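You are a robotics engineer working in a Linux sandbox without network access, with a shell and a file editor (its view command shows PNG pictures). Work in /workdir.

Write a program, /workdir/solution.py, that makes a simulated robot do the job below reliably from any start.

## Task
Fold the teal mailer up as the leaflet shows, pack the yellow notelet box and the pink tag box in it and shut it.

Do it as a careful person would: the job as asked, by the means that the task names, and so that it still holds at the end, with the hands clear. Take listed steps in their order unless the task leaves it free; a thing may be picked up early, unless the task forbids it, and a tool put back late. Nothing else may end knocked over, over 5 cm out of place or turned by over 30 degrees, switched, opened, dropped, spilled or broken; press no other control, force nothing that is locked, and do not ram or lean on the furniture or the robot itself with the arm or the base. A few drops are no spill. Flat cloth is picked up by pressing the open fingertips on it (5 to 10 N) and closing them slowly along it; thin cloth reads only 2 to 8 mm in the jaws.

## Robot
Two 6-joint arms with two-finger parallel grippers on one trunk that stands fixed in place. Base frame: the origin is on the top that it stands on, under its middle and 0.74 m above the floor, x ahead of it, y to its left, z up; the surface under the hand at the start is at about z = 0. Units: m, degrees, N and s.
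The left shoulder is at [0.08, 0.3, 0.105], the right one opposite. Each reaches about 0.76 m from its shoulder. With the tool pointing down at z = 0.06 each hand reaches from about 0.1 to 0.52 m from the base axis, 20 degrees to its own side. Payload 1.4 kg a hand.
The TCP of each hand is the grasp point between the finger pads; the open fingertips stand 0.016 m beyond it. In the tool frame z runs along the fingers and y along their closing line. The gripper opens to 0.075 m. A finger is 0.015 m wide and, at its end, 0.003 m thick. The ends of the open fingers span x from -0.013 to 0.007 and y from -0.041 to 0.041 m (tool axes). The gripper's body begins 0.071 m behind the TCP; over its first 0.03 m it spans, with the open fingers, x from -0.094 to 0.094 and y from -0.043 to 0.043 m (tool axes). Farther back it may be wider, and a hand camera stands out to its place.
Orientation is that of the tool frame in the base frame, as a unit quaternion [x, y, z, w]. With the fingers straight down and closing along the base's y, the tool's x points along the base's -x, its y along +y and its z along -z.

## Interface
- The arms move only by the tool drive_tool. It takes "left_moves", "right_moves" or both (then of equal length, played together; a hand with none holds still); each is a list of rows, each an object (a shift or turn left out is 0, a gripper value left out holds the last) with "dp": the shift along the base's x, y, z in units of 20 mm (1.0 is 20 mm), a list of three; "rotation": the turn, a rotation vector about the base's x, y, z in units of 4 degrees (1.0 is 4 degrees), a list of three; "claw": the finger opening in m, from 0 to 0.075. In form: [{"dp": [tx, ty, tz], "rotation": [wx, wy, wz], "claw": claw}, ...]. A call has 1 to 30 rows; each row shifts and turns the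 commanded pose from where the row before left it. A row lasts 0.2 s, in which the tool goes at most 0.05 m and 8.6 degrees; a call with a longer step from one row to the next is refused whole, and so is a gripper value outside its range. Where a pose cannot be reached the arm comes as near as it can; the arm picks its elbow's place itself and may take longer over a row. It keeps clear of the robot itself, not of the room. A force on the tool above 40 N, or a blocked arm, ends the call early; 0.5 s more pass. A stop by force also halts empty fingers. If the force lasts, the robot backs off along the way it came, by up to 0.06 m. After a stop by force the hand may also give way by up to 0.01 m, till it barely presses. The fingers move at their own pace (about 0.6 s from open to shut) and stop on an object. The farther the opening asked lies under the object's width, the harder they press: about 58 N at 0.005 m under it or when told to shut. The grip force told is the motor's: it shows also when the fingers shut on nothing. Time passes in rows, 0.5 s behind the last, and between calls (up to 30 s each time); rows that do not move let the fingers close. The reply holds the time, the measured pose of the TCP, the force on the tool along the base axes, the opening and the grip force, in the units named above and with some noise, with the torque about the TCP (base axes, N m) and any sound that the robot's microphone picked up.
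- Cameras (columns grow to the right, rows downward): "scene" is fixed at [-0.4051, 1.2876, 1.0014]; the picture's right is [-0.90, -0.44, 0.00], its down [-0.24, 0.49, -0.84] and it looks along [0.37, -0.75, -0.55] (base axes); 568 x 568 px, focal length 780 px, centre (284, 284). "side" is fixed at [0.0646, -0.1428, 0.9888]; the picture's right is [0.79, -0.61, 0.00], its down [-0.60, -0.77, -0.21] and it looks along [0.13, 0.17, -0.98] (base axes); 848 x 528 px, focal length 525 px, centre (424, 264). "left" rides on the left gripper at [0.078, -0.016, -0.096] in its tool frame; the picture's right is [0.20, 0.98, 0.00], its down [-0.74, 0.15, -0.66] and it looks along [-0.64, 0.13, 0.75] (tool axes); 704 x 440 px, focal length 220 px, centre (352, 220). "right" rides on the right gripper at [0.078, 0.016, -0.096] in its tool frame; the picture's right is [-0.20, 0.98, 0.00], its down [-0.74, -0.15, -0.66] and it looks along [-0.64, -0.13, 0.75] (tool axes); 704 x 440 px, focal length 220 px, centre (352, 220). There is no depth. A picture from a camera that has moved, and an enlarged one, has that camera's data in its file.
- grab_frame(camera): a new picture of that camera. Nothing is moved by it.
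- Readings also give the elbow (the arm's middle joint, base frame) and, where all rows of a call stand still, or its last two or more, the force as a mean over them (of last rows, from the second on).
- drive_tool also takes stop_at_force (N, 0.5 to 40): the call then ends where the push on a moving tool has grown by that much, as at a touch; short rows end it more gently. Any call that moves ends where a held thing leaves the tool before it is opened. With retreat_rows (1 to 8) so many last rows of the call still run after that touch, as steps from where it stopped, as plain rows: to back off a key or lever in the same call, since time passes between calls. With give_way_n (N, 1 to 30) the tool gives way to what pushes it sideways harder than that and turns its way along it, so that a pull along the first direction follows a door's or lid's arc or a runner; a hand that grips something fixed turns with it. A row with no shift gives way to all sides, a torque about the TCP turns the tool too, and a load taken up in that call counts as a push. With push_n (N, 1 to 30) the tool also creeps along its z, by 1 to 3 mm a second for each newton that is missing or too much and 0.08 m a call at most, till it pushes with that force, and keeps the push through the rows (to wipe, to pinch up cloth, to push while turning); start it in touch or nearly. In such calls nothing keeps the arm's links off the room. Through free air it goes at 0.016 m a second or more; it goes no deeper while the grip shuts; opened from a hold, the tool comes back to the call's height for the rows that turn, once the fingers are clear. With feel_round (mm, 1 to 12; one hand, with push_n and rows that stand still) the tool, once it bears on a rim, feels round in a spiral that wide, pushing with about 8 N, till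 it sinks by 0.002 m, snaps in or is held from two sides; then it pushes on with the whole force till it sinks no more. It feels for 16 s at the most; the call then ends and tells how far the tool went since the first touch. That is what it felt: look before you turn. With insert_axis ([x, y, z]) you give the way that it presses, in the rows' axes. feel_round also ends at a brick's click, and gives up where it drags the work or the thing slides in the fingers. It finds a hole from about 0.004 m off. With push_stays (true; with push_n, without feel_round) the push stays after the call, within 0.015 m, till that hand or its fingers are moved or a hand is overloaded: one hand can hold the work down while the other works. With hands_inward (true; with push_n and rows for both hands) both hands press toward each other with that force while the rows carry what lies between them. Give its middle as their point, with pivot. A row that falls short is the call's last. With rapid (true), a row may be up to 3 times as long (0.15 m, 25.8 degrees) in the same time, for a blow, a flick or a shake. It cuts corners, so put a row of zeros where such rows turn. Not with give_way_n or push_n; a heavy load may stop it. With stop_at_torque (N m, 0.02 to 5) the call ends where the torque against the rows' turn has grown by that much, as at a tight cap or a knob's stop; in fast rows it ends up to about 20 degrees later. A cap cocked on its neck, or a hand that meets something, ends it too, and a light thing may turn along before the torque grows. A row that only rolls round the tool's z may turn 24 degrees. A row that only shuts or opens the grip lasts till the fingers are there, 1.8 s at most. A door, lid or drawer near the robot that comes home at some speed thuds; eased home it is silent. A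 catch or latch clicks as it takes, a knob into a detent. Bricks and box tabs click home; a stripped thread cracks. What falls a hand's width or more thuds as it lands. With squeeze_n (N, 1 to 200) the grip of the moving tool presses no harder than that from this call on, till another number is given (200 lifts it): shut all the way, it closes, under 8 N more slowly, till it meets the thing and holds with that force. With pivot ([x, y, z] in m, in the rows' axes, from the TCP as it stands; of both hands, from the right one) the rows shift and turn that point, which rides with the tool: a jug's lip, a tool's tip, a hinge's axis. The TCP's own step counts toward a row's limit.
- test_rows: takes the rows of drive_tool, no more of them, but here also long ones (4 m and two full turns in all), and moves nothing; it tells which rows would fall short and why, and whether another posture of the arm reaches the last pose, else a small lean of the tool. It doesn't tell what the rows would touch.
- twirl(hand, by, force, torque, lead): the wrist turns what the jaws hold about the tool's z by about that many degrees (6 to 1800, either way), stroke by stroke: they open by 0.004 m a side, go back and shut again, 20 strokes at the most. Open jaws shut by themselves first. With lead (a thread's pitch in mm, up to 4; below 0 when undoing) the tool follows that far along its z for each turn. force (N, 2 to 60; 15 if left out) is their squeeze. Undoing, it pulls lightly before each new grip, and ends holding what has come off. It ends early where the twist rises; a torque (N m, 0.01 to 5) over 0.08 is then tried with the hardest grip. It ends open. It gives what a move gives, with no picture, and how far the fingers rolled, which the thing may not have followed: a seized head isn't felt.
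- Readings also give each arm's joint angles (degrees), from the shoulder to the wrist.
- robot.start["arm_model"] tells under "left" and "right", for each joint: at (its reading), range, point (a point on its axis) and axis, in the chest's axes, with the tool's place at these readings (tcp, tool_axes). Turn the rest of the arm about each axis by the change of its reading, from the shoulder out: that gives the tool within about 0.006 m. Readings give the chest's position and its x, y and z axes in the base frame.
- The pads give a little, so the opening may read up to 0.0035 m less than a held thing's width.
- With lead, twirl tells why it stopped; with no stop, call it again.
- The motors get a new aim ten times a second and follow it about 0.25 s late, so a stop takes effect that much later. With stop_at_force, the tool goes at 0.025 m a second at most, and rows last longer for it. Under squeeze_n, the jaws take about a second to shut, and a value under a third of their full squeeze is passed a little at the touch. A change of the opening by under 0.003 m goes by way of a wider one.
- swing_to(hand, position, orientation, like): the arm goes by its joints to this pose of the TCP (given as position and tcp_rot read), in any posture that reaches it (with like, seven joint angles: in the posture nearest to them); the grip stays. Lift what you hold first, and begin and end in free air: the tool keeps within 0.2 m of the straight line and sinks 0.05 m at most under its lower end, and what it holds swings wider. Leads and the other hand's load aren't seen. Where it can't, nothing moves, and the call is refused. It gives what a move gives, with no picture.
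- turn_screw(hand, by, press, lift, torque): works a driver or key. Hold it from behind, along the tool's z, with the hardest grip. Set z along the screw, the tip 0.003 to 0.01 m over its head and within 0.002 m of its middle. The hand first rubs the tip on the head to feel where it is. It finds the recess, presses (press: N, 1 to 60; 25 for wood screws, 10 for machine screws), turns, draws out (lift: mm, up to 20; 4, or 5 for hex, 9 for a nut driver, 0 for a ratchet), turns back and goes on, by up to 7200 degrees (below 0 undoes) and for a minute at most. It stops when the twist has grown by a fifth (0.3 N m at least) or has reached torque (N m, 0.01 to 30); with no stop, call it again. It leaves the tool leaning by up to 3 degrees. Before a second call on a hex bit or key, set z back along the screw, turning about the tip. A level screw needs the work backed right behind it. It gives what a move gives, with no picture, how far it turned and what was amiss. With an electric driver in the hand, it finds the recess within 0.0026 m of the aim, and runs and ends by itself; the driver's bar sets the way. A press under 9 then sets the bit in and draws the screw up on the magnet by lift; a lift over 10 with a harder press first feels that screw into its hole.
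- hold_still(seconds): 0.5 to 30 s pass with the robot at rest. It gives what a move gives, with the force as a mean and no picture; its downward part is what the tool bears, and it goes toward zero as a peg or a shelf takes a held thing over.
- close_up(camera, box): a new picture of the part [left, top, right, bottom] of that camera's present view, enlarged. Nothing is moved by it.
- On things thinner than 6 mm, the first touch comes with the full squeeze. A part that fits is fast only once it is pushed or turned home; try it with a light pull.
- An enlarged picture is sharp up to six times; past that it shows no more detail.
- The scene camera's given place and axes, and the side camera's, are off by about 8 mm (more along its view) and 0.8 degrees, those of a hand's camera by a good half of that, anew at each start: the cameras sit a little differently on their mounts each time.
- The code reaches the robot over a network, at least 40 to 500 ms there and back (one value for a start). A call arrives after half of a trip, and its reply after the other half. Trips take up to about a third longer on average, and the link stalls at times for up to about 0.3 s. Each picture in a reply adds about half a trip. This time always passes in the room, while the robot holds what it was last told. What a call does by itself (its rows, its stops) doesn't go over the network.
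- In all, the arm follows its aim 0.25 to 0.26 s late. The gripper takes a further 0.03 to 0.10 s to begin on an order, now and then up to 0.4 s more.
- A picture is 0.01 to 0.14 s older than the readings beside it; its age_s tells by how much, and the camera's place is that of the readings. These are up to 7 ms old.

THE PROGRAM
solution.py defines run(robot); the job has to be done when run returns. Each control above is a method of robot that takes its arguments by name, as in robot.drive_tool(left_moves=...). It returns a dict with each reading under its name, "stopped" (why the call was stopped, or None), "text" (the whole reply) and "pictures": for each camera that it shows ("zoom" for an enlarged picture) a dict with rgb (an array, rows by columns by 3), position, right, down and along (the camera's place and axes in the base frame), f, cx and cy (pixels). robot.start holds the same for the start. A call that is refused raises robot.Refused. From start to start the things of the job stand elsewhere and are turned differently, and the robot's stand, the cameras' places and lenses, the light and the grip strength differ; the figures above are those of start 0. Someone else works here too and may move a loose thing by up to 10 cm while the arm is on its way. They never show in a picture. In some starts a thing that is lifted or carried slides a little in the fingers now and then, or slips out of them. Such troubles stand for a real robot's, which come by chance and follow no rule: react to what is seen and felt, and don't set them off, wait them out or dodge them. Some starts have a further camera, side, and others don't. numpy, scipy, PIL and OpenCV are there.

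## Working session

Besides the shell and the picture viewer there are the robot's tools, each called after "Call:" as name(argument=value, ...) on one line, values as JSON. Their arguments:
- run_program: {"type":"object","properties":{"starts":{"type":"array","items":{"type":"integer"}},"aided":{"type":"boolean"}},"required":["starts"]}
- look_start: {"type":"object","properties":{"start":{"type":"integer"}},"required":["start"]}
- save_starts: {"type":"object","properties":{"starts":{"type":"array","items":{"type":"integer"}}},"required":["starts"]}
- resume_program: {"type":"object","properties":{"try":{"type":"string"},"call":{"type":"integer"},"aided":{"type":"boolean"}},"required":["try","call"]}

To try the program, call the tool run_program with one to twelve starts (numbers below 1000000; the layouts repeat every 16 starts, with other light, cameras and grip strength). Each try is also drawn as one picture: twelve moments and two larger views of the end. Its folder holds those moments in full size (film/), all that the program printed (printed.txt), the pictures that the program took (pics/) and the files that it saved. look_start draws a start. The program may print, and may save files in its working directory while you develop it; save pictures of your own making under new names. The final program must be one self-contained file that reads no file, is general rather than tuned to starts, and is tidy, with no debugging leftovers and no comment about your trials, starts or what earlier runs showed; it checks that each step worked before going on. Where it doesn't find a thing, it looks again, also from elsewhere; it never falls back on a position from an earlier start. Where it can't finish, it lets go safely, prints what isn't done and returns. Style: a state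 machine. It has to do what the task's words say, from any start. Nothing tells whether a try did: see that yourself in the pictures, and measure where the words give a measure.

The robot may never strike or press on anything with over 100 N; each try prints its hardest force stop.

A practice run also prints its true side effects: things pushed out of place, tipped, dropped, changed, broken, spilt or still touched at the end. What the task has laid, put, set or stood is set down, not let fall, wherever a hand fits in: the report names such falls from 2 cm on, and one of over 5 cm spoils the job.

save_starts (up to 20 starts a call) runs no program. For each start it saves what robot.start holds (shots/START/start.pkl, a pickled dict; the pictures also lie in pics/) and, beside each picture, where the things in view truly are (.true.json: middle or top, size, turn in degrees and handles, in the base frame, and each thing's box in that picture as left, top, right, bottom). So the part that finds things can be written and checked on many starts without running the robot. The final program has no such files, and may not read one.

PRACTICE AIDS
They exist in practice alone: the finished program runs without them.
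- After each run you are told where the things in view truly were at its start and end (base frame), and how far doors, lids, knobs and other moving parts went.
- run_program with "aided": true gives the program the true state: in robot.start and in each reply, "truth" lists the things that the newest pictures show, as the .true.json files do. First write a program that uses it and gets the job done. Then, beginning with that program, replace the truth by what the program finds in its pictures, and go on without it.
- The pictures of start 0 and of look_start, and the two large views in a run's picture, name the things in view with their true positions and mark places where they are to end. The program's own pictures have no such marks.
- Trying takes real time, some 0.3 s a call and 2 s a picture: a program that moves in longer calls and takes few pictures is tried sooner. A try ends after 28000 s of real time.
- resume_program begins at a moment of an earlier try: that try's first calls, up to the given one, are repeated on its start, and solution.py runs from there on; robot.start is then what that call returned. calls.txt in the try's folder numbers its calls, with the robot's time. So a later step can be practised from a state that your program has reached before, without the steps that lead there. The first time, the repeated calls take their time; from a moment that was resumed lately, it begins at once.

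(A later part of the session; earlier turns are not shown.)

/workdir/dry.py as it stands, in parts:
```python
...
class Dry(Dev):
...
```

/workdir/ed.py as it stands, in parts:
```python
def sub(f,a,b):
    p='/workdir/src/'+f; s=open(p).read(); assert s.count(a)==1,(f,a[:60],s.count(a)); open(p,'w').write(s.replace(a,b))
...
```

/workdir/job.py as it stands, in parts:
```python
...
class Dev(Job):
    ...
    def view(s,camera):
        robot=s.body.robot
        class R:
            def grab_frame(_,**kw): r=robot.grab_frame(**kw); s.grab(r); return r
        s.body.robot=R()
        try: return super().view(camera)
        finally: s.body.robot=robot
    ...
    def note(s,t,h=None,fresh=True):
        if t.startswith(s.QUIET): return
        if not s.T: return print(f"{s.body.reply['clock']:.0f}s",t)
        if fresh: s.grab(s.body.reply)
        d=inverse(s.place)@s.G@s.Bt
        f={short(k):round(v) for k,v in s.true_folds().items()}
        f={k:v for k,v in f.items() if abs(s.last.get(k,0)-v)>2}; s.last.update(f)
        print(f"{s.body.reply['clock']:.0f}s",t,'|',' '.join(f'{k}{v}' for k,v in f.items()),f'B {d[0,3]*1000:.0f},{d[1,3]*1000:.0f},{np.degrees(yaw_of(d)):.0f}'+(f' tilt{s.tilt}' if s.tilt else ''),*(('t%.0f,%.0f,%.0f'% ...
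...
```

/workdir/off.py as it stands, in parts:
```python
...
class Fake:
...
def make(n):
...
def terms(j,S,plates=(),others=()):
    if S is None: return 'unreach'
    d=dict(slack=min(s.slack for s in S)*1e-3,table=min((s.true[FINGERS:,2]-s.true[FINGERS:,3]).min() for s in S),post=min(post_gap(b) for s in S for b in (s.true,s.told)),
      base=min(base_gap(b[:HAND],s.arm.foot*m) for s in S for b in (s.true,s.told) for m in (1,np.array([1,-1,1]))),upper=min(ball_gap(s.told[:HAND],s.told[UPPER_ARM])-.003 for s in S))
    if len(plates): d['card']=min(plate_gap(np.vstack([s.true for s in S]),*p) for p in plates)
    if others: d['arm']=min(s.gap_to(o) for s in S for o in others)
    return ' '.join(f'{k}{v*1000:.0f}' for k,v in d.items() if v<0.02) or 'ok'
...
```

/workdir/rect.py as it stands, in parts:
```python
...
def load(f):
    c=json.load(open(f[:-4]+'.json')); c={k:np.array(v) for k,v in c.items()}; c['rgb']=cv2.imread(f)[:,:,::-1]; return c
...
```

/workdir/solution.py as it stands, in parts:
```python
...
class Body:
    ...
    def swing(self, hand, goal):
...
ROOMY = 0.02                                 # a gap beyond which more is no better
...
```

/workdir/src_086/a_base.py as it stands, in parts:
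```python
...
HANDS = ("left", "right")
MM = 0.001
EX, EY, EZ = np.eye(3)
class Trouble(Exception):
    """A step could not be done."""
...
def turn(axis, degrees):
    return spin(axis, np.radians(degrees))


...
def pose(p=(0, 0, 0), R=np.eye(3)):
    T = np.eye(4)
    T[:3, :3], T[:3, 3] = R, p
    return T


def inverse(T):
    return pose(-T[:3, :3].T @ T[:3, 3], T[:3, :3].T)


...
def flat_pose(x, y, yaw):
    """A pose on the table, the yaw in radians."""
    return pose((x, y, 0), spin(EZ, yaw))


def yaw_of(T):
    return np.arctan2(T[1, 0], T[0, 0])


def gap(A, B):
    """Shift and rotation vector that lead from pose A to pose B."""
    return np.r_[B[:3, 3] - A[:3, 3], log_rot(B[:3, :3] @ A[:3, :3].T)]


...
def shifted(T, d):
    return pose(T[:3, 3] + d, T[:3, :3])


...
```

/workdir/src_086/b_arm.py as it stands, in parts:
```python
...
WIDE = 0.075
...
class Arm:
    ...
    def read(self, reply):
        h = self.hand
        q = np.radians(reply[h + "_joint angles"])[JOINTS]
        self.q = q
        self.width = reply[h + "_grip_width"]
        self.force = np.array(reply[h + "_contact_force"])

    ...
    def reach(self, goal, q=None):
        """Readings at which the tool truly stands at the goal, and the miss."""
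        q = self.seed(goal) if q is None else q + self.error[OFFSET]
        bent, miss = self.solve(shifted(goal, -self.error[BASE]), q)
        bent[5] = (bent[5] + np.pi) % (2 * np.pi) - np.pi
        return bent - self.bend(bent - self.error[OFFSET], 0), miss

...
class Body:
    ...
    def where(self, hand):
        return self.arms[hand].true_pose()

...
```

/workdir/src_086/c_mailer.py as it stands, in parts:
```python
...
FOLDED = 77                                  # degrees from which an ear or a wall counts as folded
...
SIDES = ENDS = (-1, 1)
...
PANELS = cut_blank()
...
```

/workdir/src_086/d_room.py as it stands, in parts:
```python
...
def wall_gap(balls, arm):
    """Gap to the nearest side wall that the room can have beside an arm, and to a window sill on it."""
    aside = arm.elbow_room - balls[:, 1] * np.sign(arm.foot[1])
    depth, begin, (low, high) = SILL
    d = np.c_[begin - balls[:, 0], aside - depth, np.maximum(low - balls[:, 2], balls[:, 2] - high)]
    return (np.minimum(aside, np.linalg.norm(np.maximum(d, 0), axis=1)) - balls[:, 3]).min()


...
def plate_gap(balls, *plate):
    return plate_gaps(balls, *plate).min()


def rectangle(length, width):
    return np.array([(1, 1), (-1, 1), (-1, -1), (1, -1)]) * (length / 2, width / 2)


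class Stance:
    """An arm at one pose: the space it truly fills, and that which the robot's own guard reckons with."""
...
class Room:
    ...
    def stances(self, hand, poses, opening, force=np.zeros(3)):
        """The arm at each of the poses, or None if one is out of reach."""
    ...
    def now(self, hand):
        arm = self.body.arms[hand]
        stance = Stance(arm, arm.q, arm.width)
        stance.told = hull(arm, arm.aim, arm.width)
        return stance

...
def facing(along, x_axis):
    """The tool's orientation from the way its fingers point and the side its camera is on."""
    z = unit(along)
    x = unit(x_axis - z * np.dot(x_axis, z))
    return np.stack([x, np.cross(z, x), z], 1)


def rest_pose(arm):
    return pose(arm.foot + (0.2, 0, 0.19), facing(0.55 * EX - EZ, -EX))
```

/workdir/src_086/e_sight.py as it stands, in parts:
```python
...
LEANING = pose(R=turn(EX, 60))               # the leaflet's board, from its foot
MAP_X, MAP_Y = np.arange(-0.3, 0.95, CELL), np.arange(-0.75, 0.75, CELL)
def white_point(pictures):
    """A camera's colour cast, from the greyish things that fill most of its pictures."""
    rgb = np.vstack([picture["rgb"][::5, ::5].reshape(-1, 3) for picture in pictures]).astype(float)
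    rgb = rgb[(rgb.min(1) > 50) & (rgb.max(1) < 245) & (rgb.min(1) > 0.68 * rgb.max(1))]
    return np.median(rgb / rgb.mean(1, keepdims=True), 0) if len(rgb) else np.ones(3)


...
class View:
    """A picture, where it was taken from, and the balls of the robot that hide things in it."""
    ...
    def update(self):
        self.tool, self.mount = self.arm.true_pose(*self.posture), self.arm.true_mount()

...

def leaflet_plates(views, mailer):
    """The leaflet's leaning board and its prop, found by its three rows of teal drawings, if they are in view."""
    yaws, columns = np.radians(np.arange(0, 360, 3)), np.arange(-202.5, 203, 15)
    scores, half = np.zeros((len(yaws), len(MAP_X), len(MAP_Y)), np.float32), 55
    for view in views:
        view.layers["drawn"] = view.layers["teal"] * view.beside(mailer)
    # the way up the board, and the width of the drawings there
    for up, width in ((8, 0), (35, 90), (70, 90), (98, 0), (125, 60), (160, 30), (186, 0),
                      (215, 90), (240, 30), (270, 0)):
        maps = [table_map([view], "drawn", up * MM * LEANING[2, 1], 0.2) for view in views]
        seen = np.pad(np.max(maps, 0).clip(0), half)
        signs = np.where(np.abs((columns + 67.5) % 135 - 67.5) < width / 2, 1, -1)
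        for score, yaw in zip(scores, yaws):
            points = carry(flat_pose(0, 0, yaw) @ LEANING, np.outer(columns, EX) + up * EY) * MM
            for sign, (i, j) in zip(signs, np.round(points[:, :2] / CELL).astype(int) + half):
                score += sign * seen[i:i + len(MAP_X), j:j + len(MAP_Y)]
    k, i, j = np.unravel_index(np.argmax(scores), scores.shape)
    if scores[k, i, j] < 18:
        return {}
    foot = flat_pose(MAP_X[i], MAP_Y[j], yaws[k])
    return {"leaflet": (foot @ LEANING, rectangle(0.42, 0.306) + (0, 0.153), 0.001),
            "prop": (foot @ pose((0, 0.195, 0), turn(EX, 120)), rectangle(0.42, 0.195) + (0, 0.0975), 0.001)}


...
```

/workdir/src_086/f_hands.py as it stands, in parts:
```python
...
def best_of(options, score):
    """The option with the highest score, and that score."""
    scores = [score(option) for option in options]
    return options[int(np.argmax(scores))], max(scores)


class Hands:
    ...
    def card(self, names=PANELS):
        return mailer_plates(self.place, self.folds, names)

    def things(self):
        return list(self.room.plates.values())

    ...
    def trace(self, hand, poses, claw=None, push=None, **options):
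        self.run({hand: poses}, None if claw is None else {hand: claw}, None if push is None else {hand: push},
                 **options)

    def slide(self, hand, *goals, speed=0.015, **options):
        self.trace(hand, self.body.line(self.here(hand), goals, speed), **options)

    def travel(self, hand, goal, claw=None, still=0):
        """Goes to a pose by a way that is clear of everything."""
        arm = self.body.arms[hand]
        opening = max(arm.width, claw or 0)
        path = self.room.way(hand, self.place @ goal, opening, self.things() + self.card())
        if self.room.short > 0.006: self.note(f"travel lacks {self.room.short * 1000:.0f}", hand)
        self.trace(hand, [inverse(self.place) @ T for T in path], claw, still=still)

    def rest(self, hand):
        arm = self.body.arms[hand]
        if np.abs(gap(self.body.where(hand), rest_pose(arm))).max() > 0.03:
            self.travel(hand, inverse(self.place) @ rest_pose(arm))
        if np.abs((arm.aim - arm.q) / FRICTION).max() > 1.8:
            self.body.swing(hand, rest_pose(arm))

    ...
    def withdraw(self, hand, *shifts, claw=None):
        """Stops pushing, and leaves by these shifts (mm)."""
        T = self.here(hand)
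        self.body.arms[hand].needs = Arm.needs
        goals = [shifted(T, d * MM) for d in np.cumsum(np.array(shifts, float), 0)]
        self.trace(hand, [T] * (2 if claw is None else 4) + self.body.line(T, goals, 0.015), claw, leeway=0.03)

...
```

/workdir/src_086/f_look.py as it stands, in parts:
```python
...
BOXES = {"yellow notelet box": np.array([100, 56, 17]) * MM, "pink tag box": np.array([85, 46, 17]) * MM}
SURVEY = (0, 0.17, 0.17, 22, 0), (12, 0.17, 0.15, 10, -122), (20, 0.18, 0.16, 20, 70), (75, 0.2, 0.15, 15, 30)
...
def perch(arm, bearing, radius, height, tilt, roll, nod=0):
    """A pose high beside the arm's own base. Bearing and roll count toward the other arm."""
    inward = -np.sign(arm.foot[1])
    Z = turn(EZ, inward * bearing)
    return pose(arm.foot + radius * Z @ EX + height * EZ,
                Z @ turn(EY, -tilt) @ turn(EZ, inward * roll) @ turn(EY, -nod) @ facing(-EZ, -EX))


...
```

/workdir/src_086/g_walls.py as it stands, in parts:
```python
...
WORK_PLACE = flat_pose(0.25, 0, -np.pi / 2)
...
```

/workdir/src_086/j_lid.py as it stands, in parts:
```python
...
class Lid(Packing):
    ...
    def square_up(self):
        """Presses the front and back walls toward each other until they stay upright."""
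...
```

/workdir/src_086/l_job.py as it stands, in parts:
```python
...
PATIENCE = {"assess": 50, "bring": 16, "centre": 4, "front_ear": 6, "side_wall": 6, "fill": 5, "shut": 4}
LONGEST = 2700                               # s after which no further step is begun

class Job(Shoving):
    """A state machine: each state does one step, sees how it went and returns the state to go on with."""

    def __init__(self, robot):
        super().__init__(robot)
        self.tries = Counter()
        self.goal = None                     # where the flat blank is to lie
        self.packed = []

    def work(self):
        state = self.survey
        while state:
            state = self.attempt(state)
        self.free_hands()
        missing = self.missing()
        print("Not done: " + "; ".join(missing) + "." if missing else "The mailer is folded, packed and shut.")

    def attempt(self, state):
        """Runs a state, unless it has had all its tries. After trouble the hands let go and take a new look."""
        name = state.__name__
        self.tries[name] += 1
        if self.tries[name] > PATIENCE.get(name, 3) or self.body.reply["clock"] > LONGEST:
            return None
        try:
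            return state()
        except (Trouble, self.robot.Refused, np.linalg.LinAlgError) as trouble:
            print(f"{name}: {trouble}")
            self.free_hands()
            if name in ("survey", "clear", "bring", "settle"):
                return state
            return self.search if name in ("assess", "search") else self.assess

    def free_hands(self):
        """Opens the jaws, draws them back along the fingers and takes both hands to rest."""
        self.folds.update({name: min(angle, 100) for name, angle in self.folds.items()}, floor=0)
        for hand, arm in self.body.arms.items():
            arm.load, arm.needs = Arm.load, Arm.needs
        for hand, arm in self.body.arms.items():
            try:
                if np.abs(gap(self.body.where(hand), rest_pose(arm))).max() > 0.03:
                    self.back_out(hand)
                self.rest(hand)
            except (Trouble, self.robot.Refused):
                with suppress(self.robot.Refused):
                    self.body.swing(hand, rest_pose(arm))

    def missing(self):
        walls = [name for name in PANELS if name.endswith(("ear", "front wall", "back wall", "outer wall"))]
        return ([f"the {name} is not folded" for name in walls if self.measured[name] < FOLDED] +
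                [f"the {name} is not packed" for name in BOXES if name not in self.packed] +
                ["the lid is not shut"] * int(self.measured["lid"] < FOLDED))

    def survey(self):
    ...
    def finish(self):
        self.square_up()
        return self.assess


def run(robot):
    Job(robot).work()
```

View /workdir/v086.png

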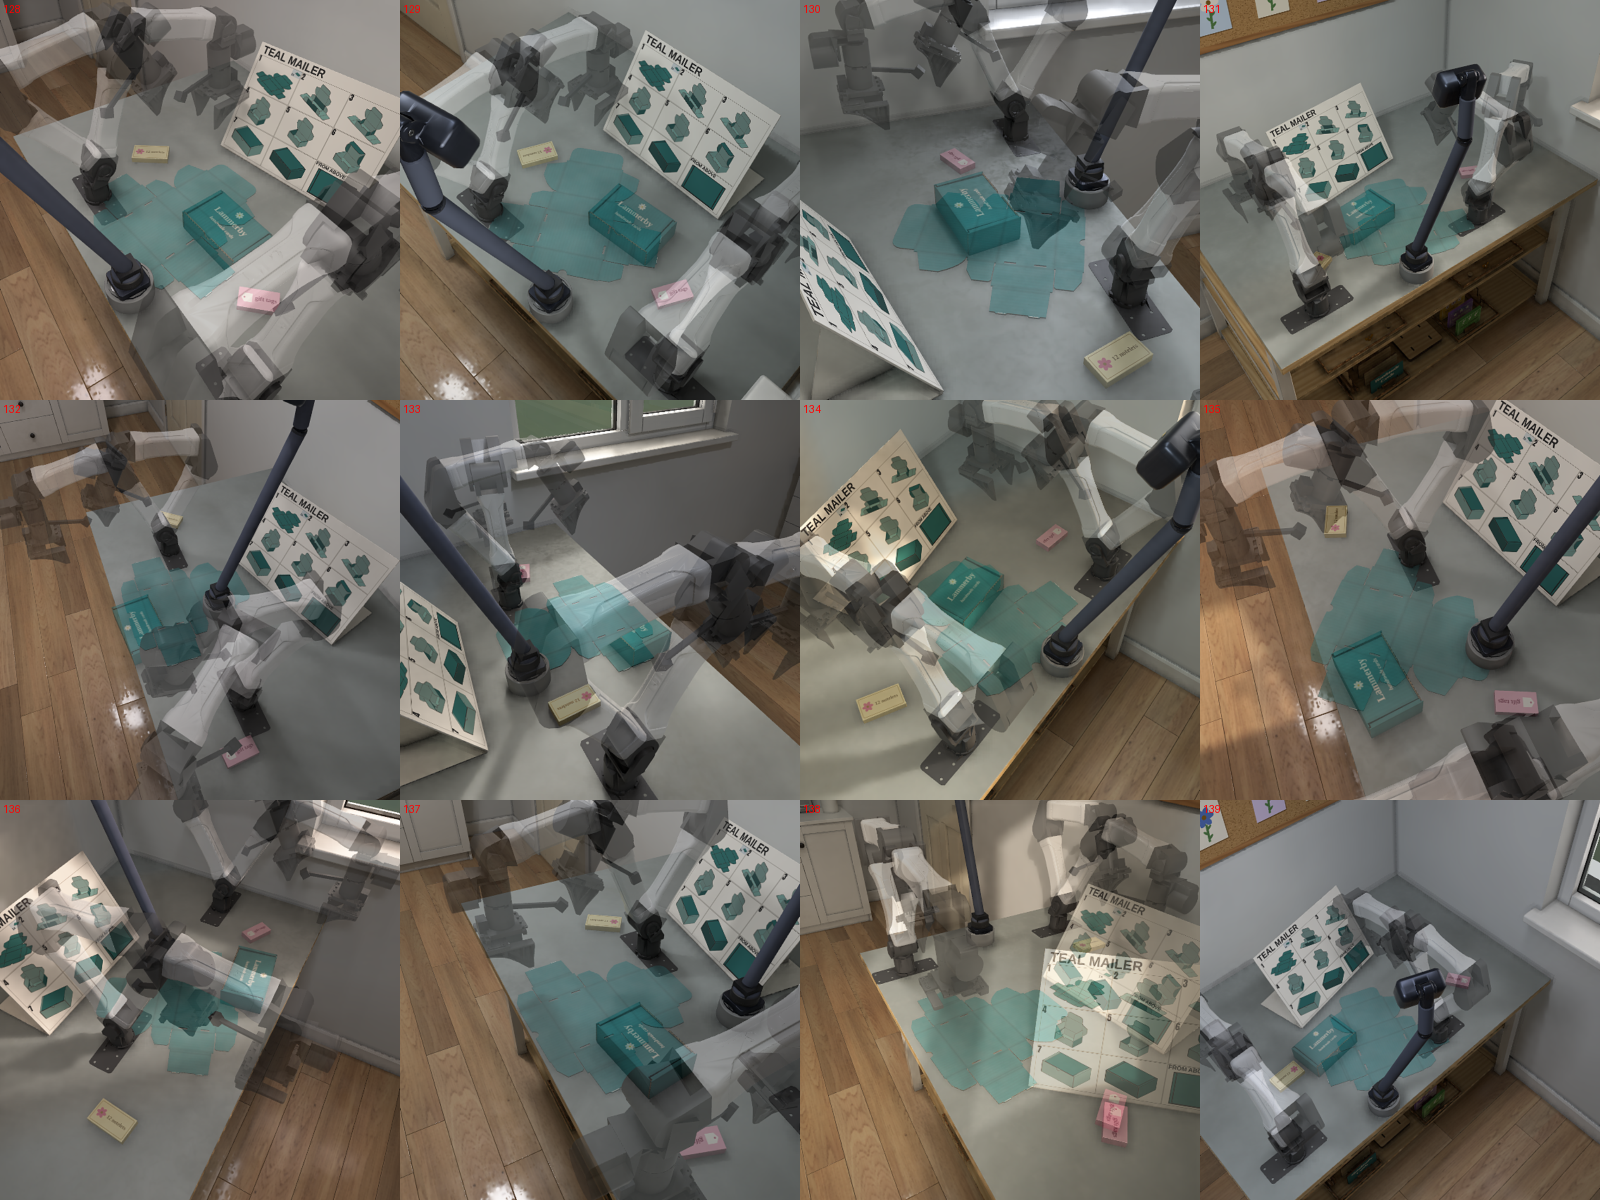

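```bash
cd /workdir && cat build.py | head -30; grep -n "class Body" -A32 src/b_arm.py; grep -n "def line" -A14 src/b_arm.py; grep -n "^WIDE\|^ROOMY\|^WORK_PLACE" src/*.py
cat > src/k_stand.py <<'E'


# ---------------------------------------------------------------- the leaflet

WORK_ROOM = np.array([(0.25, side * 0.15, 0.15, 0.11) for side in SIDES])    # balls that the hands need to be free
ASIDE = 0.2                                  # how far the leaflet is slid to be out of their way


class Leaflet(Shoving):
    """Slides the leaflet along its foot, pinched at its top edge."""

    def see_leaflet(self, mailer):
        """The leaflet's plates as the fixed cameras show them."""
        return leaflet_plates([self.view(camera) for camera in self.samples if camera not in HANDS], mailer)

    def slide_leaflet(self, shift):
        """Slides it by a shift (m) toward its own right."""
        board = self.room.plates["leaflet"][0]
        way = shift * board[:3, 0]
        moved = {name: (shifted(plate[0], way), *plate[1:])
                 for name, plate in self.room.plates.items() if name not in BOXES}

        def grip(along, slant, flip):
            return board @ pose((along, 0.292, 0), facing(turn(EZ, slant) @ -EY, flip * EX))

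        def room(option):
            hand, T = option[0], grip(*option[1:])
            return min(self.room.gap(self.room.stances(hand, [G @ pose(-0.05 * EZ), G], WIDE), plates)
                       for G, plates in ((T, self.things()), (shifted(T, way), moved.values())))

        (hand, *numbers), gap = best_of(list(product(HANDS, (-0.14, 0.14), (0, -15, 15, -30, 30), (1, -1))), room)
        self.note(f"leaflet {board[:2, 3] / MM} {np.degrees(yaw_of(board)):.0f} by {shift:.3f} {hand} {numbers} room {gap:.3f}")
        if gap < 0.003:
            raise Trouble("the hands have no room to take the leaflet")
        taken, put = (inverse(self.place) @ shifted(grip(*numbers), d) for d in (0 * way, way))
        self.travel(hand, taken @ pose(-0.05 * EZ), WIDE)
        self.slide(hand, taken, speed=0.01, still=1)
        self.trace(hand, [taken] * 8, np.linspace(WIDE, 0, 8), still=2)
        self.note(f"pinched {self.body.arms[hand].width}", hand)
        self.slide(hand, shifted(taken, 0.003 * EZ), shifted(put, 0.003 * EZ), put, speed=0.01, still=1)
        self.note("slid", hand)
        self.room.plates.update(moved)
        self.withdraw(hand, -60 * put[:3, 2], claw=WIDE)
        self.rest(hand)
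E
python - <<'E'
from ed import *
f='src/l_job.py'
sub(f,'class Job(Shoving):','class Job(Leaflet):')
sub(f,'''        self.packed = []
''','''        self.packed = []
        self.home = None                     # where the leaflet stood, while it is set aside
''')
sub(f,'''        state = self.survey
        while state:
            state = self.attempt(state)
        self.free_hands()
''','''        for state in (self.make_room, self.put_back):
            while state:
                state = self.attempt(state)
            self.free_hands()
''')
sub(f,'''        if self.tries[name] > PATIENCE.get(name, 3) or self.body.reply["clock"] > LONGEST:
''','''        if self.tries[name] > PATIENCE.get(name, 3) or (self.body.reply["clock"] > LONGEST and name != "put_back"):
''')
sub(f,'''("survey", "clear", "bring", "settle"):''','''("make_room", "survey", "clear", "bring", "settle", "put_back"):''')
sub(f,'''                ["the lid is not shut"] * int(self.measured["lid"] < FOLDED))
''','''                ["the lid is not shut"] * int(self.measured["lid"] < FOLDED) +
                ["the leaflet is not put back"] * (self.home is not None))

    def make_room(self):
        """Slides the leaflet aside if it stands where the hands have to work."""
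        leaflet = self.see_leaflet([])
        if all(plate_gap(WORK_ROOM, *plate) > 0 for plate in leaflet.values()):
            return self.survey
        self.room.plates.update(leaflet)
        board = leaflet["leaflet"][0]
        outward = np.sign((board[:3, 3] - WORK_PLACE[:3, 3]) @ board[:3, 0])
        if self.home is None:
            self.home = board[:3, 3] + 0.02 * outward * board[:3, 0]
        for hand in HANDS:
            self.rest(hand)
        self.slide_leaflet(outward * ASIDE)
        return self.make_room

    def put_back(self):
        if self.home is None:
            return None
        self.room.plates.update(self.see_leaflet(self.card()))
        board = self.room.plates["leaflet"][0]
        shift = (self.home - board[:3, 3]) @ board[:3, 0]
        if abs(shift) < 0.025:
            self.home = None
        else:
            self.slide_leaflet(shift)
        return self.put_back
''')
E
cat job.py | head -20
```

```text
"joins src into solution.py without the dev notes"
import glob,re,sys,ast
head='''"""Folds the teal mailer, packs the two boxes in it and shuts it.

The hands' cameras find the flat blank and the boxes, and the blank, whose outline is known, serves to measure what the
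arms' readings miss. A state machine then works through the leaflet's steps. After each step a model of the mailer is
laid on new pictures, and the first step that it does not show done comes next.
"""

'''
text=head+''.join(open(f).read() for f in sorted(glob.glob('/workdir/src/*.py')))
lines=[l for l in text.split('\n') if 'self.note(' not in l and not l.rstrip().endswith('# dev')]
text=re.sub(r'\n{4,}','\n\n\n','\n'.join(lines)); ast.parse(text)
open(sys.argv[1] if len(sys.argv)>1 else '/workdir/solution.py','w').write(text); print(len(lines),'lines; longest',max(map(len,lines)))
138:class Body:
139-    """Drives both arms along true poses, leading each joint by its friction."""
140-
141-    def __init__(self, robot):
142-        self.robot = robot
143-        self.arms = {h: Arm(robot.start, h) for h in HANDS}
144-        self.reply = robot.start
145-        self.clicks = 0
146-
147-    def take(self, reply):
148-        self.reply = reply
149-        self.clicks += str(reply.get("heard", "")).count("click")
150-        for arm in self.arms.values():
151-            before = arm.q
152-            arm.read(reply)
153-            if arm.command is None:
154-                arm.heading = np.clip(arm.heading + (arm.q - before) / np.radians(0.3), -1, 1)
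155-        return reply
156-
157-    def where(self, hand):
158-        return self.arms[hand].true_pose()
159-
160-    def swing(self, hand, goal):
161-        arm = self.arms[hand]
162-        q, _ = arm.reach(goal)
163-        T = arm.chain(q)[0]
164-        arm.command = None
165-        self.take(self.robot.swing_to(hand=hand, position=T[:3, 3].tolist(),
166-                                      orientation=Rotation.from_matrix(T[:3, :3]).as_quat().tolist(),
167-                                      like=np.insert(np.degrees(q), 2, 0).tolist()))
168-        arm.command, arm.aim = T, q
169-
170-    def lead(self, hand, path, pushes, point):
252:    def line(here, goals, speed, swivel=6.0):
253-        """Poses along straight lines through the goals; speed in m and swivel in degrees a row."""
254-        path = []
255-        for goal in goals:
256-            g = gap(here, goal)
257-            n = int(max(np.linalg.norm(g[:3]) / speed, np.degrees(np.linalg.norm(g[3:])) / swivel)) + 1
258-            path += [blend(here, goal, (k + 1) / n) for k in range(n)]
259-            here = goal
260-        return path
261-
262-    def picture(self, camera):
263-        return self.robot.grab_frame(camera=camera)["pictures"][camera]
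264-
src/b_arm.py:5:WIDE = 0.075
src/f_look.py:7:WIDER_SURVEY = (30, 0.2, 0.22, 40, 0), (-9, 0.18, 0.21, 30, -55), (50, 0.22, 0.16, 14, 98), (15, 0.15, 0.13, 6, -128)
src/g_walls.py:7:ROOMY = 0.02                                 # a gap beyond which more is no better
src/g_walls.py:8:WORK_PLACE = flat_pose(0.25, 0, -np.pi / 2)
from lab import *
class Dev(Job):
    TRUTH=True; G=np.eye(4); nrec=0
    def __init__(s,robot,state=None):
        s.T={}; s.last={}
        if state is None: super().__init__(robot)
        else:
            S=pickle.load(open(state if state.startswith('/') else f'/workdir/runs/{state}','rb')); b,S=restore(robot,S)
            s.robot=robot; s.body=b; s.room=Room(b); s.room.plates=S['plates']; s.__dict__.update(S['own'])
        take=s.body.take
        def spy(r):
            odd={k:v for k,v in r.items() if not k.startswith(('left','right','chest')) and k not in ('clock','text','stopped','pictures','truth','stops so far')}
            if odd: print('   ',f"{r['clock']:.0f}s",str(odd)[:150])
            return take(r)
        s.body.take=spy
        s.grab(robot.start)
    def grab(s,reply):
        if 'truth' not in reply: return
        T=truth(reply); s.T.update(T); s.seen=set(T)
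        if 'mailer' in T:Traceback (most recent call last):
  File "<stdin>", line 3, in <module>
  File "/workdir/ed.py", line 2, in sub
    p='/workdir/src/'+f; s=open(p).read(); assert s.count(a)==1,(f,a[:60],s.count(a)); open(p,'w').write(s.replace(a,b))
                           ~~~~^^^
FileNotFoundError: [Errno 2] No such file or directory: '/workdir/src/src/l_job.py'
```

```bash
cd /workdir && python - <<'E'
from ed import *
f='l_job.py'
sub(f,'class Job(Shoving):','class Job(Leaflet):')
sub(f,'''        self.packed = []
''','''        self.packed = []
        self.home = None                     # where the leaflet is to stand again, while it is set aside
''')
sub(f,'''        state = self.survey
        while state:
            state = self.attempt(state)
        self.free_hands()
''','''        for state in (self.make_room, self.put_back):
            while state:
                state = self.attempt(state)
            self.free_hands()
''')
sub(f,'''        if self.tries[name] > PATIENCE.get(name, 3) or self.body.reply["clock"] > LONGEST:
''','''        if self.tries[name] > PATIENCE.get(name, 3) or (self.body.reply["clock"] > LONGEST and name != "put_back"):
''')
sub(f,'''("survey", "clear", "bring", "settle"):''','''("make_room", "survey", "clear", "bring", "settle", "put_back"):''')
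sub(f,'''                ["the lid is not shut"] * int(self.measured["lid"] < FOLDED))
''','''                ["the lid is not shut"] * int(self.measured["lid"] < FOLDED) +
                ["the leaflet is not put back"] * (self.home is not None))

    def make_room(self):
        """Slides the leaflet aside if it stands where the hands have to work."""
        leaflet = self.see_leaflet([])
        if all(plate_gap(WORK_ROOM, *plate) > 0 for plate in leaflet.values()):
            return self.survey
        self.room.plates.update(leaflet)
        board = leaflet["leaflet"][0]
        outward = np.sign((board[:3, 3] - WORK_PLACE[:3, 3]) @ board[:3, 0])
        if self.home is None:
            self.home = board[:3, 3] + 0.02 * outward * board[:3, 0]
        for hand in HANDS:
            self.rest(hand)
        self.slide_leaflet(outward * ASIDE)
        return self.make_room
''')
sub(f,'''        self.square_up()
        return self.assess
''','''        self.square_up()
        return self.assess

    def put_back(self):
        """Slides the leaflet back if it was set aside."""
        if self.home is None:
            return None
        self.room.plates.update(self.see_leaflet(self.card()))
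        board = self.room.plates["leaflet"][0]
        shift = (self.home - board[:3, 3]) @ board[:3, 0]
        if abs(shift) < 0.025:
            self.home = None
            return None
        self.slide_leaflet(shift)
        return self.put_back
''')
E
cat lab.py | head -12; cat dry.py | head -60; cat buildn.py; sed -n 171,250p src/b_arm.py
```

```text
import sys,pickle,glob,json,os
DEV=True
for f in sorted(glob.glob('/workdir/src/*.py')): exec(compile(open(f).read(),f,'exec'))
np.set_printoptions(suppress=True,linewidth=200,precision=1)
import vis
DOWN=np.diag([-1.,1,-1])
def aim(z,x):
    z=unit(z); x=unit(np.array(x,float)-z*np.dot(x,z)); return np.stack([x,np.cross(z,x),z],1)
def truth(reply): return {t['name'].replace('teal mailer','').strip() or 'mailer':t for t in reply['truth']}
def mailer_truth(reply):
    m=truth(reply)['mailer']; return flat_pose(*m['centre'][:2],np.radians(m['yaw']))
def angles(reply): return {k:v['now'] for k,v in truth(reply).items() if 'now' in v and abs(v['now'])>0.5}
"dry run: kinematics only, prints tight gaps"
from off import *
import inspect
class F: start={'truth':[],'clock':0}
class Dry(Dev):
    LIM=0.010
    def run(s,paths,claws=None,pushes=None,still=0,leeway=0,point=TIP_POINT):
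        who='/'.join(f.function for f in inspect.stack()[1:5] if f.function not in ('trace','<module>','slide'))
        for h,path in paths.items():
            arm=s.body.arms[h]; q=arm.q; worst={}
            for k,T in enumerate(path):
                q,miss=arm.reach(s.place@T,q)
                if miss>1e-3: print('   UNREACH',who,h,k); raise Trouble('reach')
                if claws and h in claws: c=np.atleast_1d(claws[h]); arm.claw=arm.width=float(c[min(k,len(c)-1)])
                f=np.zeros(3)
                if pushes and h in pushes: p=np.atleast_2d(pushes[h]); f=s.place[:3,:3]@p[min(k,len(p)-1)]
                S=Stance(arm,q,arm.width,f); o=s.room.now(partner(h))
                d=dict(slack=S.slack*2e-3,table=(S.true[FINGERS:,2]-S.true[FINGERS:,3]).min(),post=min(post_gap(b) for b in (S.true,S.told)),
                  base=min(base_gap(b[:HAND],arm.foot*m) for b in (S.true,S.told) for m in (1,np.array([1,-1,1]))),upper=ball_gap(S.told[:HAND],S.told[UPPER_ARM])-.003,arm=S.gap_to(o)-.003)
                d['WALL']=wall_gap(S.true,arm)
                for n,p in s.room.plates.items(): d[n]=plate_gap(S.true,*p)
                for n,p in zip(PANELS,s.card()): 
                    d['P:'+n]=plate_gap(S.true[FINGERS:],*p)+.004
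                    if s.fingers or 'travel' in who: d['f:'+n]=plate_gap(S.true[:FINGERS],*p)+.006
                for n,v in d.items():
                    if v<s.LIM and v<worst.get(n,(9,))[0]: worst[n]=(v,k)
            arm.q=q; arm.aim=q+arm.torques(q,f)/STIFFNESS
            if worst: print('  ',who,h,len(path),' '.join(f'{n}={v*1000:.0f}@{k}' for n,(v,k) in worst.items()))
    fingers=False
    def wait(s,t): pass
    def note(s,*a,**k):
        if "room" in a[0] or "lacks" in a[0]: print(a[0])
    def look(s,*a,**k): pass
    def snap(s,*a,**k): pass
    def keep(s,*a,**k): pass
    def rest(s,h):
        arm=s.body.arms[h]
        if np.abs(gap(s.body.where(h),rest_pose(arm))).max()>0.03: s.travel(h,inverse(s.place)@rest_pose(arm))
def dry(state):
    j=Dry(F,state); return j
"self-contained build that keeps the progress notes (in a file)"
import glob,ast
text=''.join(open(f).read() for f in sorted(glob.glob('/workdir/src/*.py')))
text=text[:text.index('def run(robot):')]+'''class Noted(Job):
    def note(self, text, hand=None):
        with open("log.txt", "a") as f:
            print(f"{self.body.reply['clock']:.0f}s", text[:130], *(["t%.0f,%.0f,%.0f" % tuple(self.tip(hand))] if hand else []), file=f)

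    def look(self, views=()):
        views = super().look(views)
        self.note("LOOK " + " ".join("".join(w[0] for w in n.split()) + f"{v:.0f}" for n, v in self.folds.items() if abs(v) > 9))
        self.note(f"at {self.place[0, 3] * 1000:.0f},{self.place[1, 3] * 1000:.0f},{np.degrees(yaw_of(self.place)):.0f}")
        return views

    def attempt(self, state):
        if self.body.reply["clock"] > 2400:
            return None
        if state.__name__ != "assess":
            self.note("== " + state.__name__ + " " + str({k[:4]: np.round(np.r_[v[0][:2, 3], yaw_of(v[0])], 3).tolist() for k, v in self.room.plates.items() if k != "prop"}) * (state.__name__ in ("clear", "fill", "settle")))
        return super().attempt(state)


def run(robot):
    Noted(robot).work()
'''
ast.parse(text); open('/workdir/solution.py','w').write(text)
        """For each true pose: the pose to command, the way the joints go and the angles they aim at."""
        arm = self.arms[hand]
        q, heading, plan = arm.q, arm.heading, []
        for T, push in zip(path, pushes):
            goal, miss = arm.reach(T, q)
            if miss > 1e-3:
                raise Trouble(f"the {hand} hand cannot reach")
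            heading = np.clip(heading + (goal - q) / np.radians(0.15), -1, 1)
            q = goal
            aim = q + (FRICTION - arm.error[LASH]) * heading + arm.torques(q, push, point) / STIFFNESS
            aim = np.clip(aim, arm.limits[:, 0] + 0.01, arm.limits[:, 1] - 0.01)
            plan.append((arm.chain(aim)[0], heading, aim))
        return plan

    def play(self, plans, claws, first):
        """Sends the plans from a step on. Returns why they ended early, or None, and the step reached."""
        rows, states, origins = {h: [] for h in plans}, {h: [] for h in plans}, []
        last = {h: self.arms[h].command for h in plans}
        for k in range(first, len(next(iter(plans.values())))):
            steps = {h: gap(last[h], plans[h][k][0]) for h in plans}
            parts = max(int(max(np.linalg.norm(s[:3]) / 0.048, np.linalg.norm(s[3:]) / 0.147)) + 1
                        for s in steps.values())
            for hand, step in steps.items():
                row = {"dp": (step[:3] / parts / 0.02).tolist(),
                       "rotation": (np.degrees(step[3:]) / parts / 4).tolist()}
                if hand in claws:
                    row["claw"] = self.arms[hand].claw = float(np.clip(claws[hand][k], 0, WIDE))
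                state = plans[hand][k]
                rows[hand] += [row] * parts
                states[hand] += [(blend(last[hand], state[0], (i + 1) / parts),) + state[1:] for i in range(parts)]
                last[hand] = state[0]
            origins += [k] * parts
        total = len(origins)
        size = -(-total // -(-total // 30))
        for row in range(0, total, size):
            before = {h: self.arms[h].command for h in plans}
            reply = self.take(self.robot.drive_tool(**{h + "_moves": r[row:row + size] for h, r in rows.items()}))
            why = reply["stopped"] or next((f"{k}: {reply[k]}" for k in reply if "out of reach" in k), None)
            number = re.search(r"row (\d+)", why or "")
            ended = min(row + (int(number[1]) if number else size), total) - 1
            for hand in plans:
                arm = self.arms[hand]
                arm.command, arm.heading, arm.aim = states[hand][ended]
                arm.fall_short(reply, states[hand][ended - 1][0] if ended > row else before[hand])
            if reply["stopped"]:
                for arm in self.arms.values():
                    arm.command, arm.aim = arm.chain(arm.q)[0], arm.q
            if why:
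                return why, origins[ended if number else row]
        return None, None

    def follow(self, paths, claws, pushes, still=0, point=TIP_POINT):
        """Runs lists of true poses, one pose a row. Returns why it ended early, or None.

        Card that gives way between the jaws looks to the robot like a loss; then both hands go on.
        So they do after a row that falls short.
        """
        count = max(len(path) for path in paths.values()) + still

        def padded(rows):
            return list(rows) + [rows[-1]] * (count - len(rows))

        plans = {h: self.lead(h, padded(path), padded(np.atleast_2d(pushes.get(h, np.zeros(3)))), point)
                 for h, path in paths.items()}
        claws = {h: padded(np.atleast_1d(claw)) for h, claw in claws.items()}
        idle = {h: [(arm.command, arm.heading, arm.aim)] * count for h, arm in self.arms.items()
                if h not in paths and arm.command is not None}
        step = 0
        for _ in range(10):
            why, step = self.play(plans, claws, step)
            lost = [h for h, arm in self.arms.items() if arm.width < arm.needs]
            if lost:
                return f"the {lost[0]} hand lost its grip"
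            if why and "out of reach" in why and step + 1 < count:
                step += 1
            elif not why or "left the tool" not in why:
                break
            plans.update(idle)
        return why
```

```bash
cd /workdir && grep -n "command" src/b_arm.py | head -5; cat > d31.py <<'E'
from dry import *
import time
t=make(10); L=dict((k,t.room.plates[k]) for k in ('leaflet','prop'))
j=Dry(Fake(10)); j.LIM=0.02
st=j.robot.start
for h,arm in j.body.arms.items():
    for name,T in (('perch',perch(arm,*SURVEY[0])),('rest',rest_pose(arm))):
        q=arm.reach(T)[0]
        print(h,name,[round(1000*min(plate_gap(Stance(arm,x,0.075).true,*p) for p in L.values())) for x in np.linspace(arm.q,q,12)])
j.room.plates.update(L)
print('crowd',[plate_gap(WORK_ROOM,*p) for p in L.values()])
for h in HANDS: j.rest(h)
t0=time.time(); j.slide_leaflet(0.2); print(time.time()-t0)
print('crowd',[plate_gap(WORK_ROOM,*p) for p in j.room.plates.values()])
j.place=flat_pose(0.27,0,-1.47); j.folds={n:90. for n in PANELS}; j.folds['floor']=0
j.slide_leaflet(-0.18)
E
python d31.py
```

```text
40:        self.command = None
54:        """Takes the command back toward the row before, by as much as the reply says that it fell short."""
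58:            step = np.linalg.norm(gap(before, self.command).reshape(2, 3), axis=1) @ (1, 0.3)
60:            self.command = blend(self.command, before, min(left / (step + 1e-9), 1))
61:            self.aim = self.solve(self.command, self.aim)[0]
left perch [28, 39, 35, 31, 27, 25, 24, 25, 27, 30, 33, 36]
left rest [28, 39, 33, 27, 23, 20, 19, 22, 27, 31, 33, 36]
right perch [331, 334, 338, 340, 343, 345, 347, 349, 351, 352, 353, 354]
right rest [331, 335, 339, 342, 345, 348, 351, 353, 355, 357, 358, 359]
crowd [np.float64(-0.06308510314711674), np.float64(-0.06547576109047494)]
   travel/rest left 6 leaflet=19@2
   travel/rest right 6 slack=18@0
leaflet [516.4  82.4] 8 by 0.200 left [-0.14, 30, 1] room -0.118
Traceback (most recent call last):
  File "/workdir/d31.py", line 13, in <module>
    t0=time.time(); j.slide_leaflet(0.2); print(time.time()-t0)
                    ~~~~~~~~~~~~~~~^^^^^
  File "/workdir/src/k_stand.py", line 34, in slide_leaflet
    raise Trouble("the hands have no room to take the leaflet")
lab.Trouble: the hands have no room to take the leaflet
```

```bash
cd /workdir && grep -n "elbow_room" src/*.py | head; cat > d32.py <<'E'
from dry import *
t=make(10); L=dict((k,t.room.plates[k]) for k in ('leaflet','prop'))
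j=Dry(Fake(10)); board=L['leaflet'][0]; arm=j.body.arms['left']; print(arm.elbow_room, np.degrees(arm.limits).round())
for (u,v),sl in [((-0.16,0.292),s) for s in (0,20,40,55,70)]+[((-0.19,0.28),s) for s in (30,45,60,75,90)]+[((-0.19,v),s) for v in (0.22,0.15) for s in (45,60,75,90)]:
  for flip in (1,-1):
    T=board@pose((u,v,0),facing(turn(EZ,sl)@-EY,flip*(EX+EY)))
    out=[]
    for d in (0,0.1,0.2):
        way=d*board[:3,0]; G=shifted(T,way); P=[(shifted(p[0],way),*p[1:]) for p in L.values()]
        S=j.room.stances('left',[G@pose(-0.05*EZ),G],WIDE)
        out.append(terms(j,S,P)+(f' wall{1000*min(wall_gap(s.true,arm) for s in S):.0f}' if S else ''))
    print(u,v,sl,flip,' | '.join(out))
E
python d32.py
```

```text
src/b_arm.py:26:    elbow_room = 0.44                        # how far the room is known to reach on its side
src/d_room.py:60:    aside = arm.elbow_room - balls[:, 1] * np.sign(arm.foot[1])
src/d_room.py:131:            arm.elbow_room = max(arm.elbow_room, (np.array(points)[:, 1] * np.sign(arm.foot[1])).max())
0.44 [[-148.  173.]
 [ -88.  118.]
 [   2.  175.]
 [ -88.   88.]
 [   2.  178.]
 [-118.  118.]]
-0.16 0.292 0 1 slack-55 wall88 | slack-57 wall52 | unreach
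-0.16 0.292 0 -1 slack-25 wall60 | unreach | unreach
-0.16 0.292 20 1 slack-36 wall73 | slack-42 wall93 | slack-44 wall66
-0.16 0.292 20 -1 slack4 wall86 | slack-0 wall64 | unreach
-0.16 0.292 40 1 slack-18 wall18 | slack-28 wall76 | slack-32 wall88
-0.16 0.292 40 -1 ok wall81 | ok wall90 | ok wall66
-0.16 0.292 55 1 slack-13 wall-44 | slack-23 wall47 | slack-27 wall86
-0.16 0.292 55 -1 ok wall46 | ok wall85 | ok wall81
-0.16 0.292 70 1 slack-15 card16 wall-70 | slack-23 card16 wall23 | slack-27 card16 wall80
-0.16 0.292 70 -1 card18 wall-22 | card18 wall60 | card18 wall83
-0.19 0.28 30 1 slack-19 wall27 | slack-31 wall79 | slack-36 wall89
-0.19 0.28 30 -1 slack17 wall81 | ok wall91 | slack17 wall62
-0.19 0.28 45 1 slack-9 wall-47 | slack-22 wall49 | slack-28 wall86
-0.19 0.28 45 -1 ok wall55 | ok wall88 | ok wall83
-0.19 0.28 60 1 slack-5 wall-79 | slack-20 wall11 | slack-25 wall73
-0.19 0.28 60 -1 ok wall-17 | ok wall64 | ok wall85
-0.19 0.28 75 1 slack-11 wall-71 | slack-23 wall-5 | slack-26 wall69
-0.19 0.28 75 -1 ok wall-80 | ok wall25 | ok wall78
-0.19 0.28 90 1 slack-32 wall-41 | slack-32 wall34 | slack-32 wall96
-0.19 0.28 90 -1 slack5 wall-104 | ok wall-4 | ok wall69
-0.19 0.22 45 1 slack-3 wall-57 | slack-18 wall34 | slack-25 wall83
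-0.19 0.22 45 -1 card-0 wall22 | card-0 wall77 | card-0 wall86
-0.19 0.22 60 1 slack-1 wall-64 | slack-17 wall9 | slack-23 wall75
-0.19 0.22 60 -1 card8 wall-41 | card8 wall47 | card8 wall87
-0.19 0.22 75 1 slack-7 card18 wall-33 | slack-21 card18 wall22 | slack-25 card18 wall89
-0.19 0.22 75 -1 ok wall-78 | ok wall14 | ok wall77
-0.19 0.22 90 1 slack-32 card6 wall78 | slack-32 card6 wall107 | slack-32 card6 wall96
-0.19 0.22 90 -1 slack4 wall-73 | slack16 wall12 | ok wall83
-0.19 0.15 45 1 slack1 card-4 wall-41 | slack-14 card-4 wall37 | slack-21 card-4 wall90
-0.19 0.15 45 -1 card-13 wall2 | card-13 wall69 | card-13 wall89
-0.19 0.15 60 1 slack3 card2 wall-17 | slack-13 card2 wall40 | slack-20 card2 wall97
-0.19 0.15 60 -1 card-6 wall-42 | card-6 wall43 | card-6 wall91
-0.19 0.15 75 1 slack-4 card8 wall53 | slack-19 card8 wall97 | slack-24 card8 wall98
-0.19 0.15 75 -1 slack17 card-4 wall-47 | card-4 wall31 | card-4 wall92
-0.19 0.15 90 1 slack-32 card13 wall112 | slack-32 card13 wall108 | slack-32 card13 wall101
-0.19 0.15 90 -1 slack3 card-3 wall37 | slack12 card-3 wall83 | card-3 wall97
```

```bash
cd /workdir && python - <<'E'
from ed import *
f='k_stand.py'
sub(f,'''        def grip(along, slant, flip):
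            return board @ pose((along, 0.292, 0), facing(turn(EZ, slant) @ -EY, flip * EX))
''','''        def grip(end, slant, flip):
            return board @ pose((end * 0.155, 0.29, 0), facing(turn(EZ, -end * slant) @ -EY, flip * EX))
''')
sub(f,'''(-0.14, 0.14), (0, -15, 15, -30, 30), (1, -1))''','''ENDS, (45, 35, 55, 20, 0), (1, -1))''')
sub(f,'''            return min(self.room.gap(self.room.stances(hand, [G @ pose(-0.05 * EZ), G], WIDE), plates)
                       for G, plates in ((T, self.things()), (shifted(T, way), moved.values())))
''','''            return min(ROOMY, *(self.room.gap(self.room.stances(hand, [G @ pose(-0.05 * EZ), G], WIDE), plates)
                                for G, plates in ((T, self.things()), (shifted(T, way), moved.values()))))
''')
f='l_job.py'
sub(f,'''        leaflet = self.see_leaflet([])
''','''        for hand, arm in self.body.arms.items():
            self.body.swing(hand, perch(arm, *SURVEY[0]))
        leaflet = self.see_leaflet([])
''')
sub(f,'''        for hand in HANDS:
            self.rest(hand)
        self.slide_leaflet(outward''','''        self.slide_leaflet(outward''')
E
grep -n "^ENDS\|^SIDES" src/*.py; cat > d31.py <<'E'
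from dry import *
import time
t=make(10); L=dict((k,t.room.plates[k]) for k in ('leaflet','prop'))
j=Dry(Fake(10)); j.LIM=0.02
for h,arm in j.body.arms.items(): arm.q=arm.aim=arm.reach(perch(arm,*SURVEY[0]))[0]
j.room.plates.update(L)
t0=time.time(); j.slide_leaflet(0.2); print(time.time()-t0)
print('crowd',[plate_gap(WORK_ROOM,*p) for p in j.room.plates.values()])
j.place=flat_pose(0.27,0,-1.47); j.folds={n:90. for n in PANELS}; j.folds['floor']=0
j.slide_leaflet(-0.18)
E
python d31.py; python buildn.py; cat >> solution.py <<'E'


class Exp(Noted):
    def survey(self):
        self.note("survey " + str({k: np.round(v[0][:2, 3], 3).tolist() for k, v in self.room.plates.items()}))
        print("seen", {k: np.round(v[0][:2, 3], 3).tolist() for k, v in self.see_leaflet([]).items()})
        r = self.robot.grab_frame(camera="scene")
        print([(t["centre"], t["yaw"]) for t in r.get("truth", []) if "leaflet" in t["name"]])
        self.place = flat_pose(0.43, -0.26, 0.07)
        return None


def run(robot):
    j = Exp(robot)
    j.work()
    print("seen", {k: np.round(v[0][:2, 3], 3).tolist() for k, v in j.see_leaflet([]).items()})
    for c in ("scene", "right"):
        r = robot.grab_frame(camera=c)
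        print([(t["centre"], t["yaw"]) for t in r.get("truth", []) if "leaflet" in t["name"]])
E
```

```text
src/c_mailer.py:13:SIDES = ENDS = (-1, 1)
leaflet [516.4  82.4] 8 by 0.200 left [-1, 45, -1] room 0.020
   slide_leaflet left 8 leaflet=-6@7
   slide_leaflet left 23 leaflet=-6@21
0.7148518562316895
crowd [np.float64(0.13489768237800126), np.float64(0.13445096673540113)]
leaflet [714.5 110.3] 8 by -0.180 left [-1, 45, -1] room 0.020
   slide_leaflet left 8 leaflet=-6@7
   slide_leaflet left 20 leaflet=-6@0
   travel/rest/slide_leaflet left 10 leaflet=16@6
```

```bash
cd /workdir && cat > d33.py <<'E'
from off import *
from PIL import Image
import inspect
src=open('src/e_sight.py').read(); a=src.index('def leaflet_plates'); b=src.index('    k, i, j = np.unravel_index',a)
exec(src[a:b].replace('def leaflet_plates','def lscores')+'    return scores,yaws\n')
def pic(p):
    d=json.load(open(p.replace('.png','.json'))); d={k:np.array(v) if isinstance(v,list) else v for k,v in d.items()}; d['rgb']=np.array(Image.open(p).convert('RGB')); return d
for n in list(range(128,140))+[112,113,114,115,125,126,127]:
    r=glob.glob(f'runs/08[46]_start{n}')[0]
    s=Job(Fake(n%16)); P=[pic(f'{r}/pics/000_{c}.png') for c in ('scene','side') if os.path.exists(f'{r}/pics/000_{c}.png')]
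    views=[View(p,white_point([p]),np.vstack([s.room.now(h).true for h in HANDS]),None) for p in P]
    S,yaws=lscores(views,[]); k,i,j=np.unravel_index(np.argmax(S),S.shape)
    X,Y=np.meshgrid(MAP_X,MAP_Y,indexing='ij'); far=np.hypot(X-MAP_X[i],Y-MAP_Y[j])>0.22
    dy=np.abs((yaws-yaws[k]+np.pi)%(2*np.pi)-np.pi)>0.5
    S2=np.where(far[None]|dy[:,None,None],S,0); k2,i2,j2=np.unravel_index(np.argmax(S2),S.shape)
    foot=flat_pose(MAP_X[i],MAP_Y[j],yaws[k]); g=plate_gap(WORK_ROOM,foot@LEANING,rectangle(0.42,0.306)+(0,0.153),0.001)
    print(n,len(P),f'best {S.max():.0f} at {MAP_X[i]:.2f},{MAP_Y[j]:.2f},{np.degrees(yaws[k]):.0f} gap {g:.3f} | second {S2.max():.0f} at {MAP_X[i2]:.2f},{MAP_Y[j2]:.2f},{np.degrees(yaws[k2]):.0f}',flush=True)
E
(python d33.py > d33.txt 2>&1 &) ; sleep 1; echo started
```

```text
started
```

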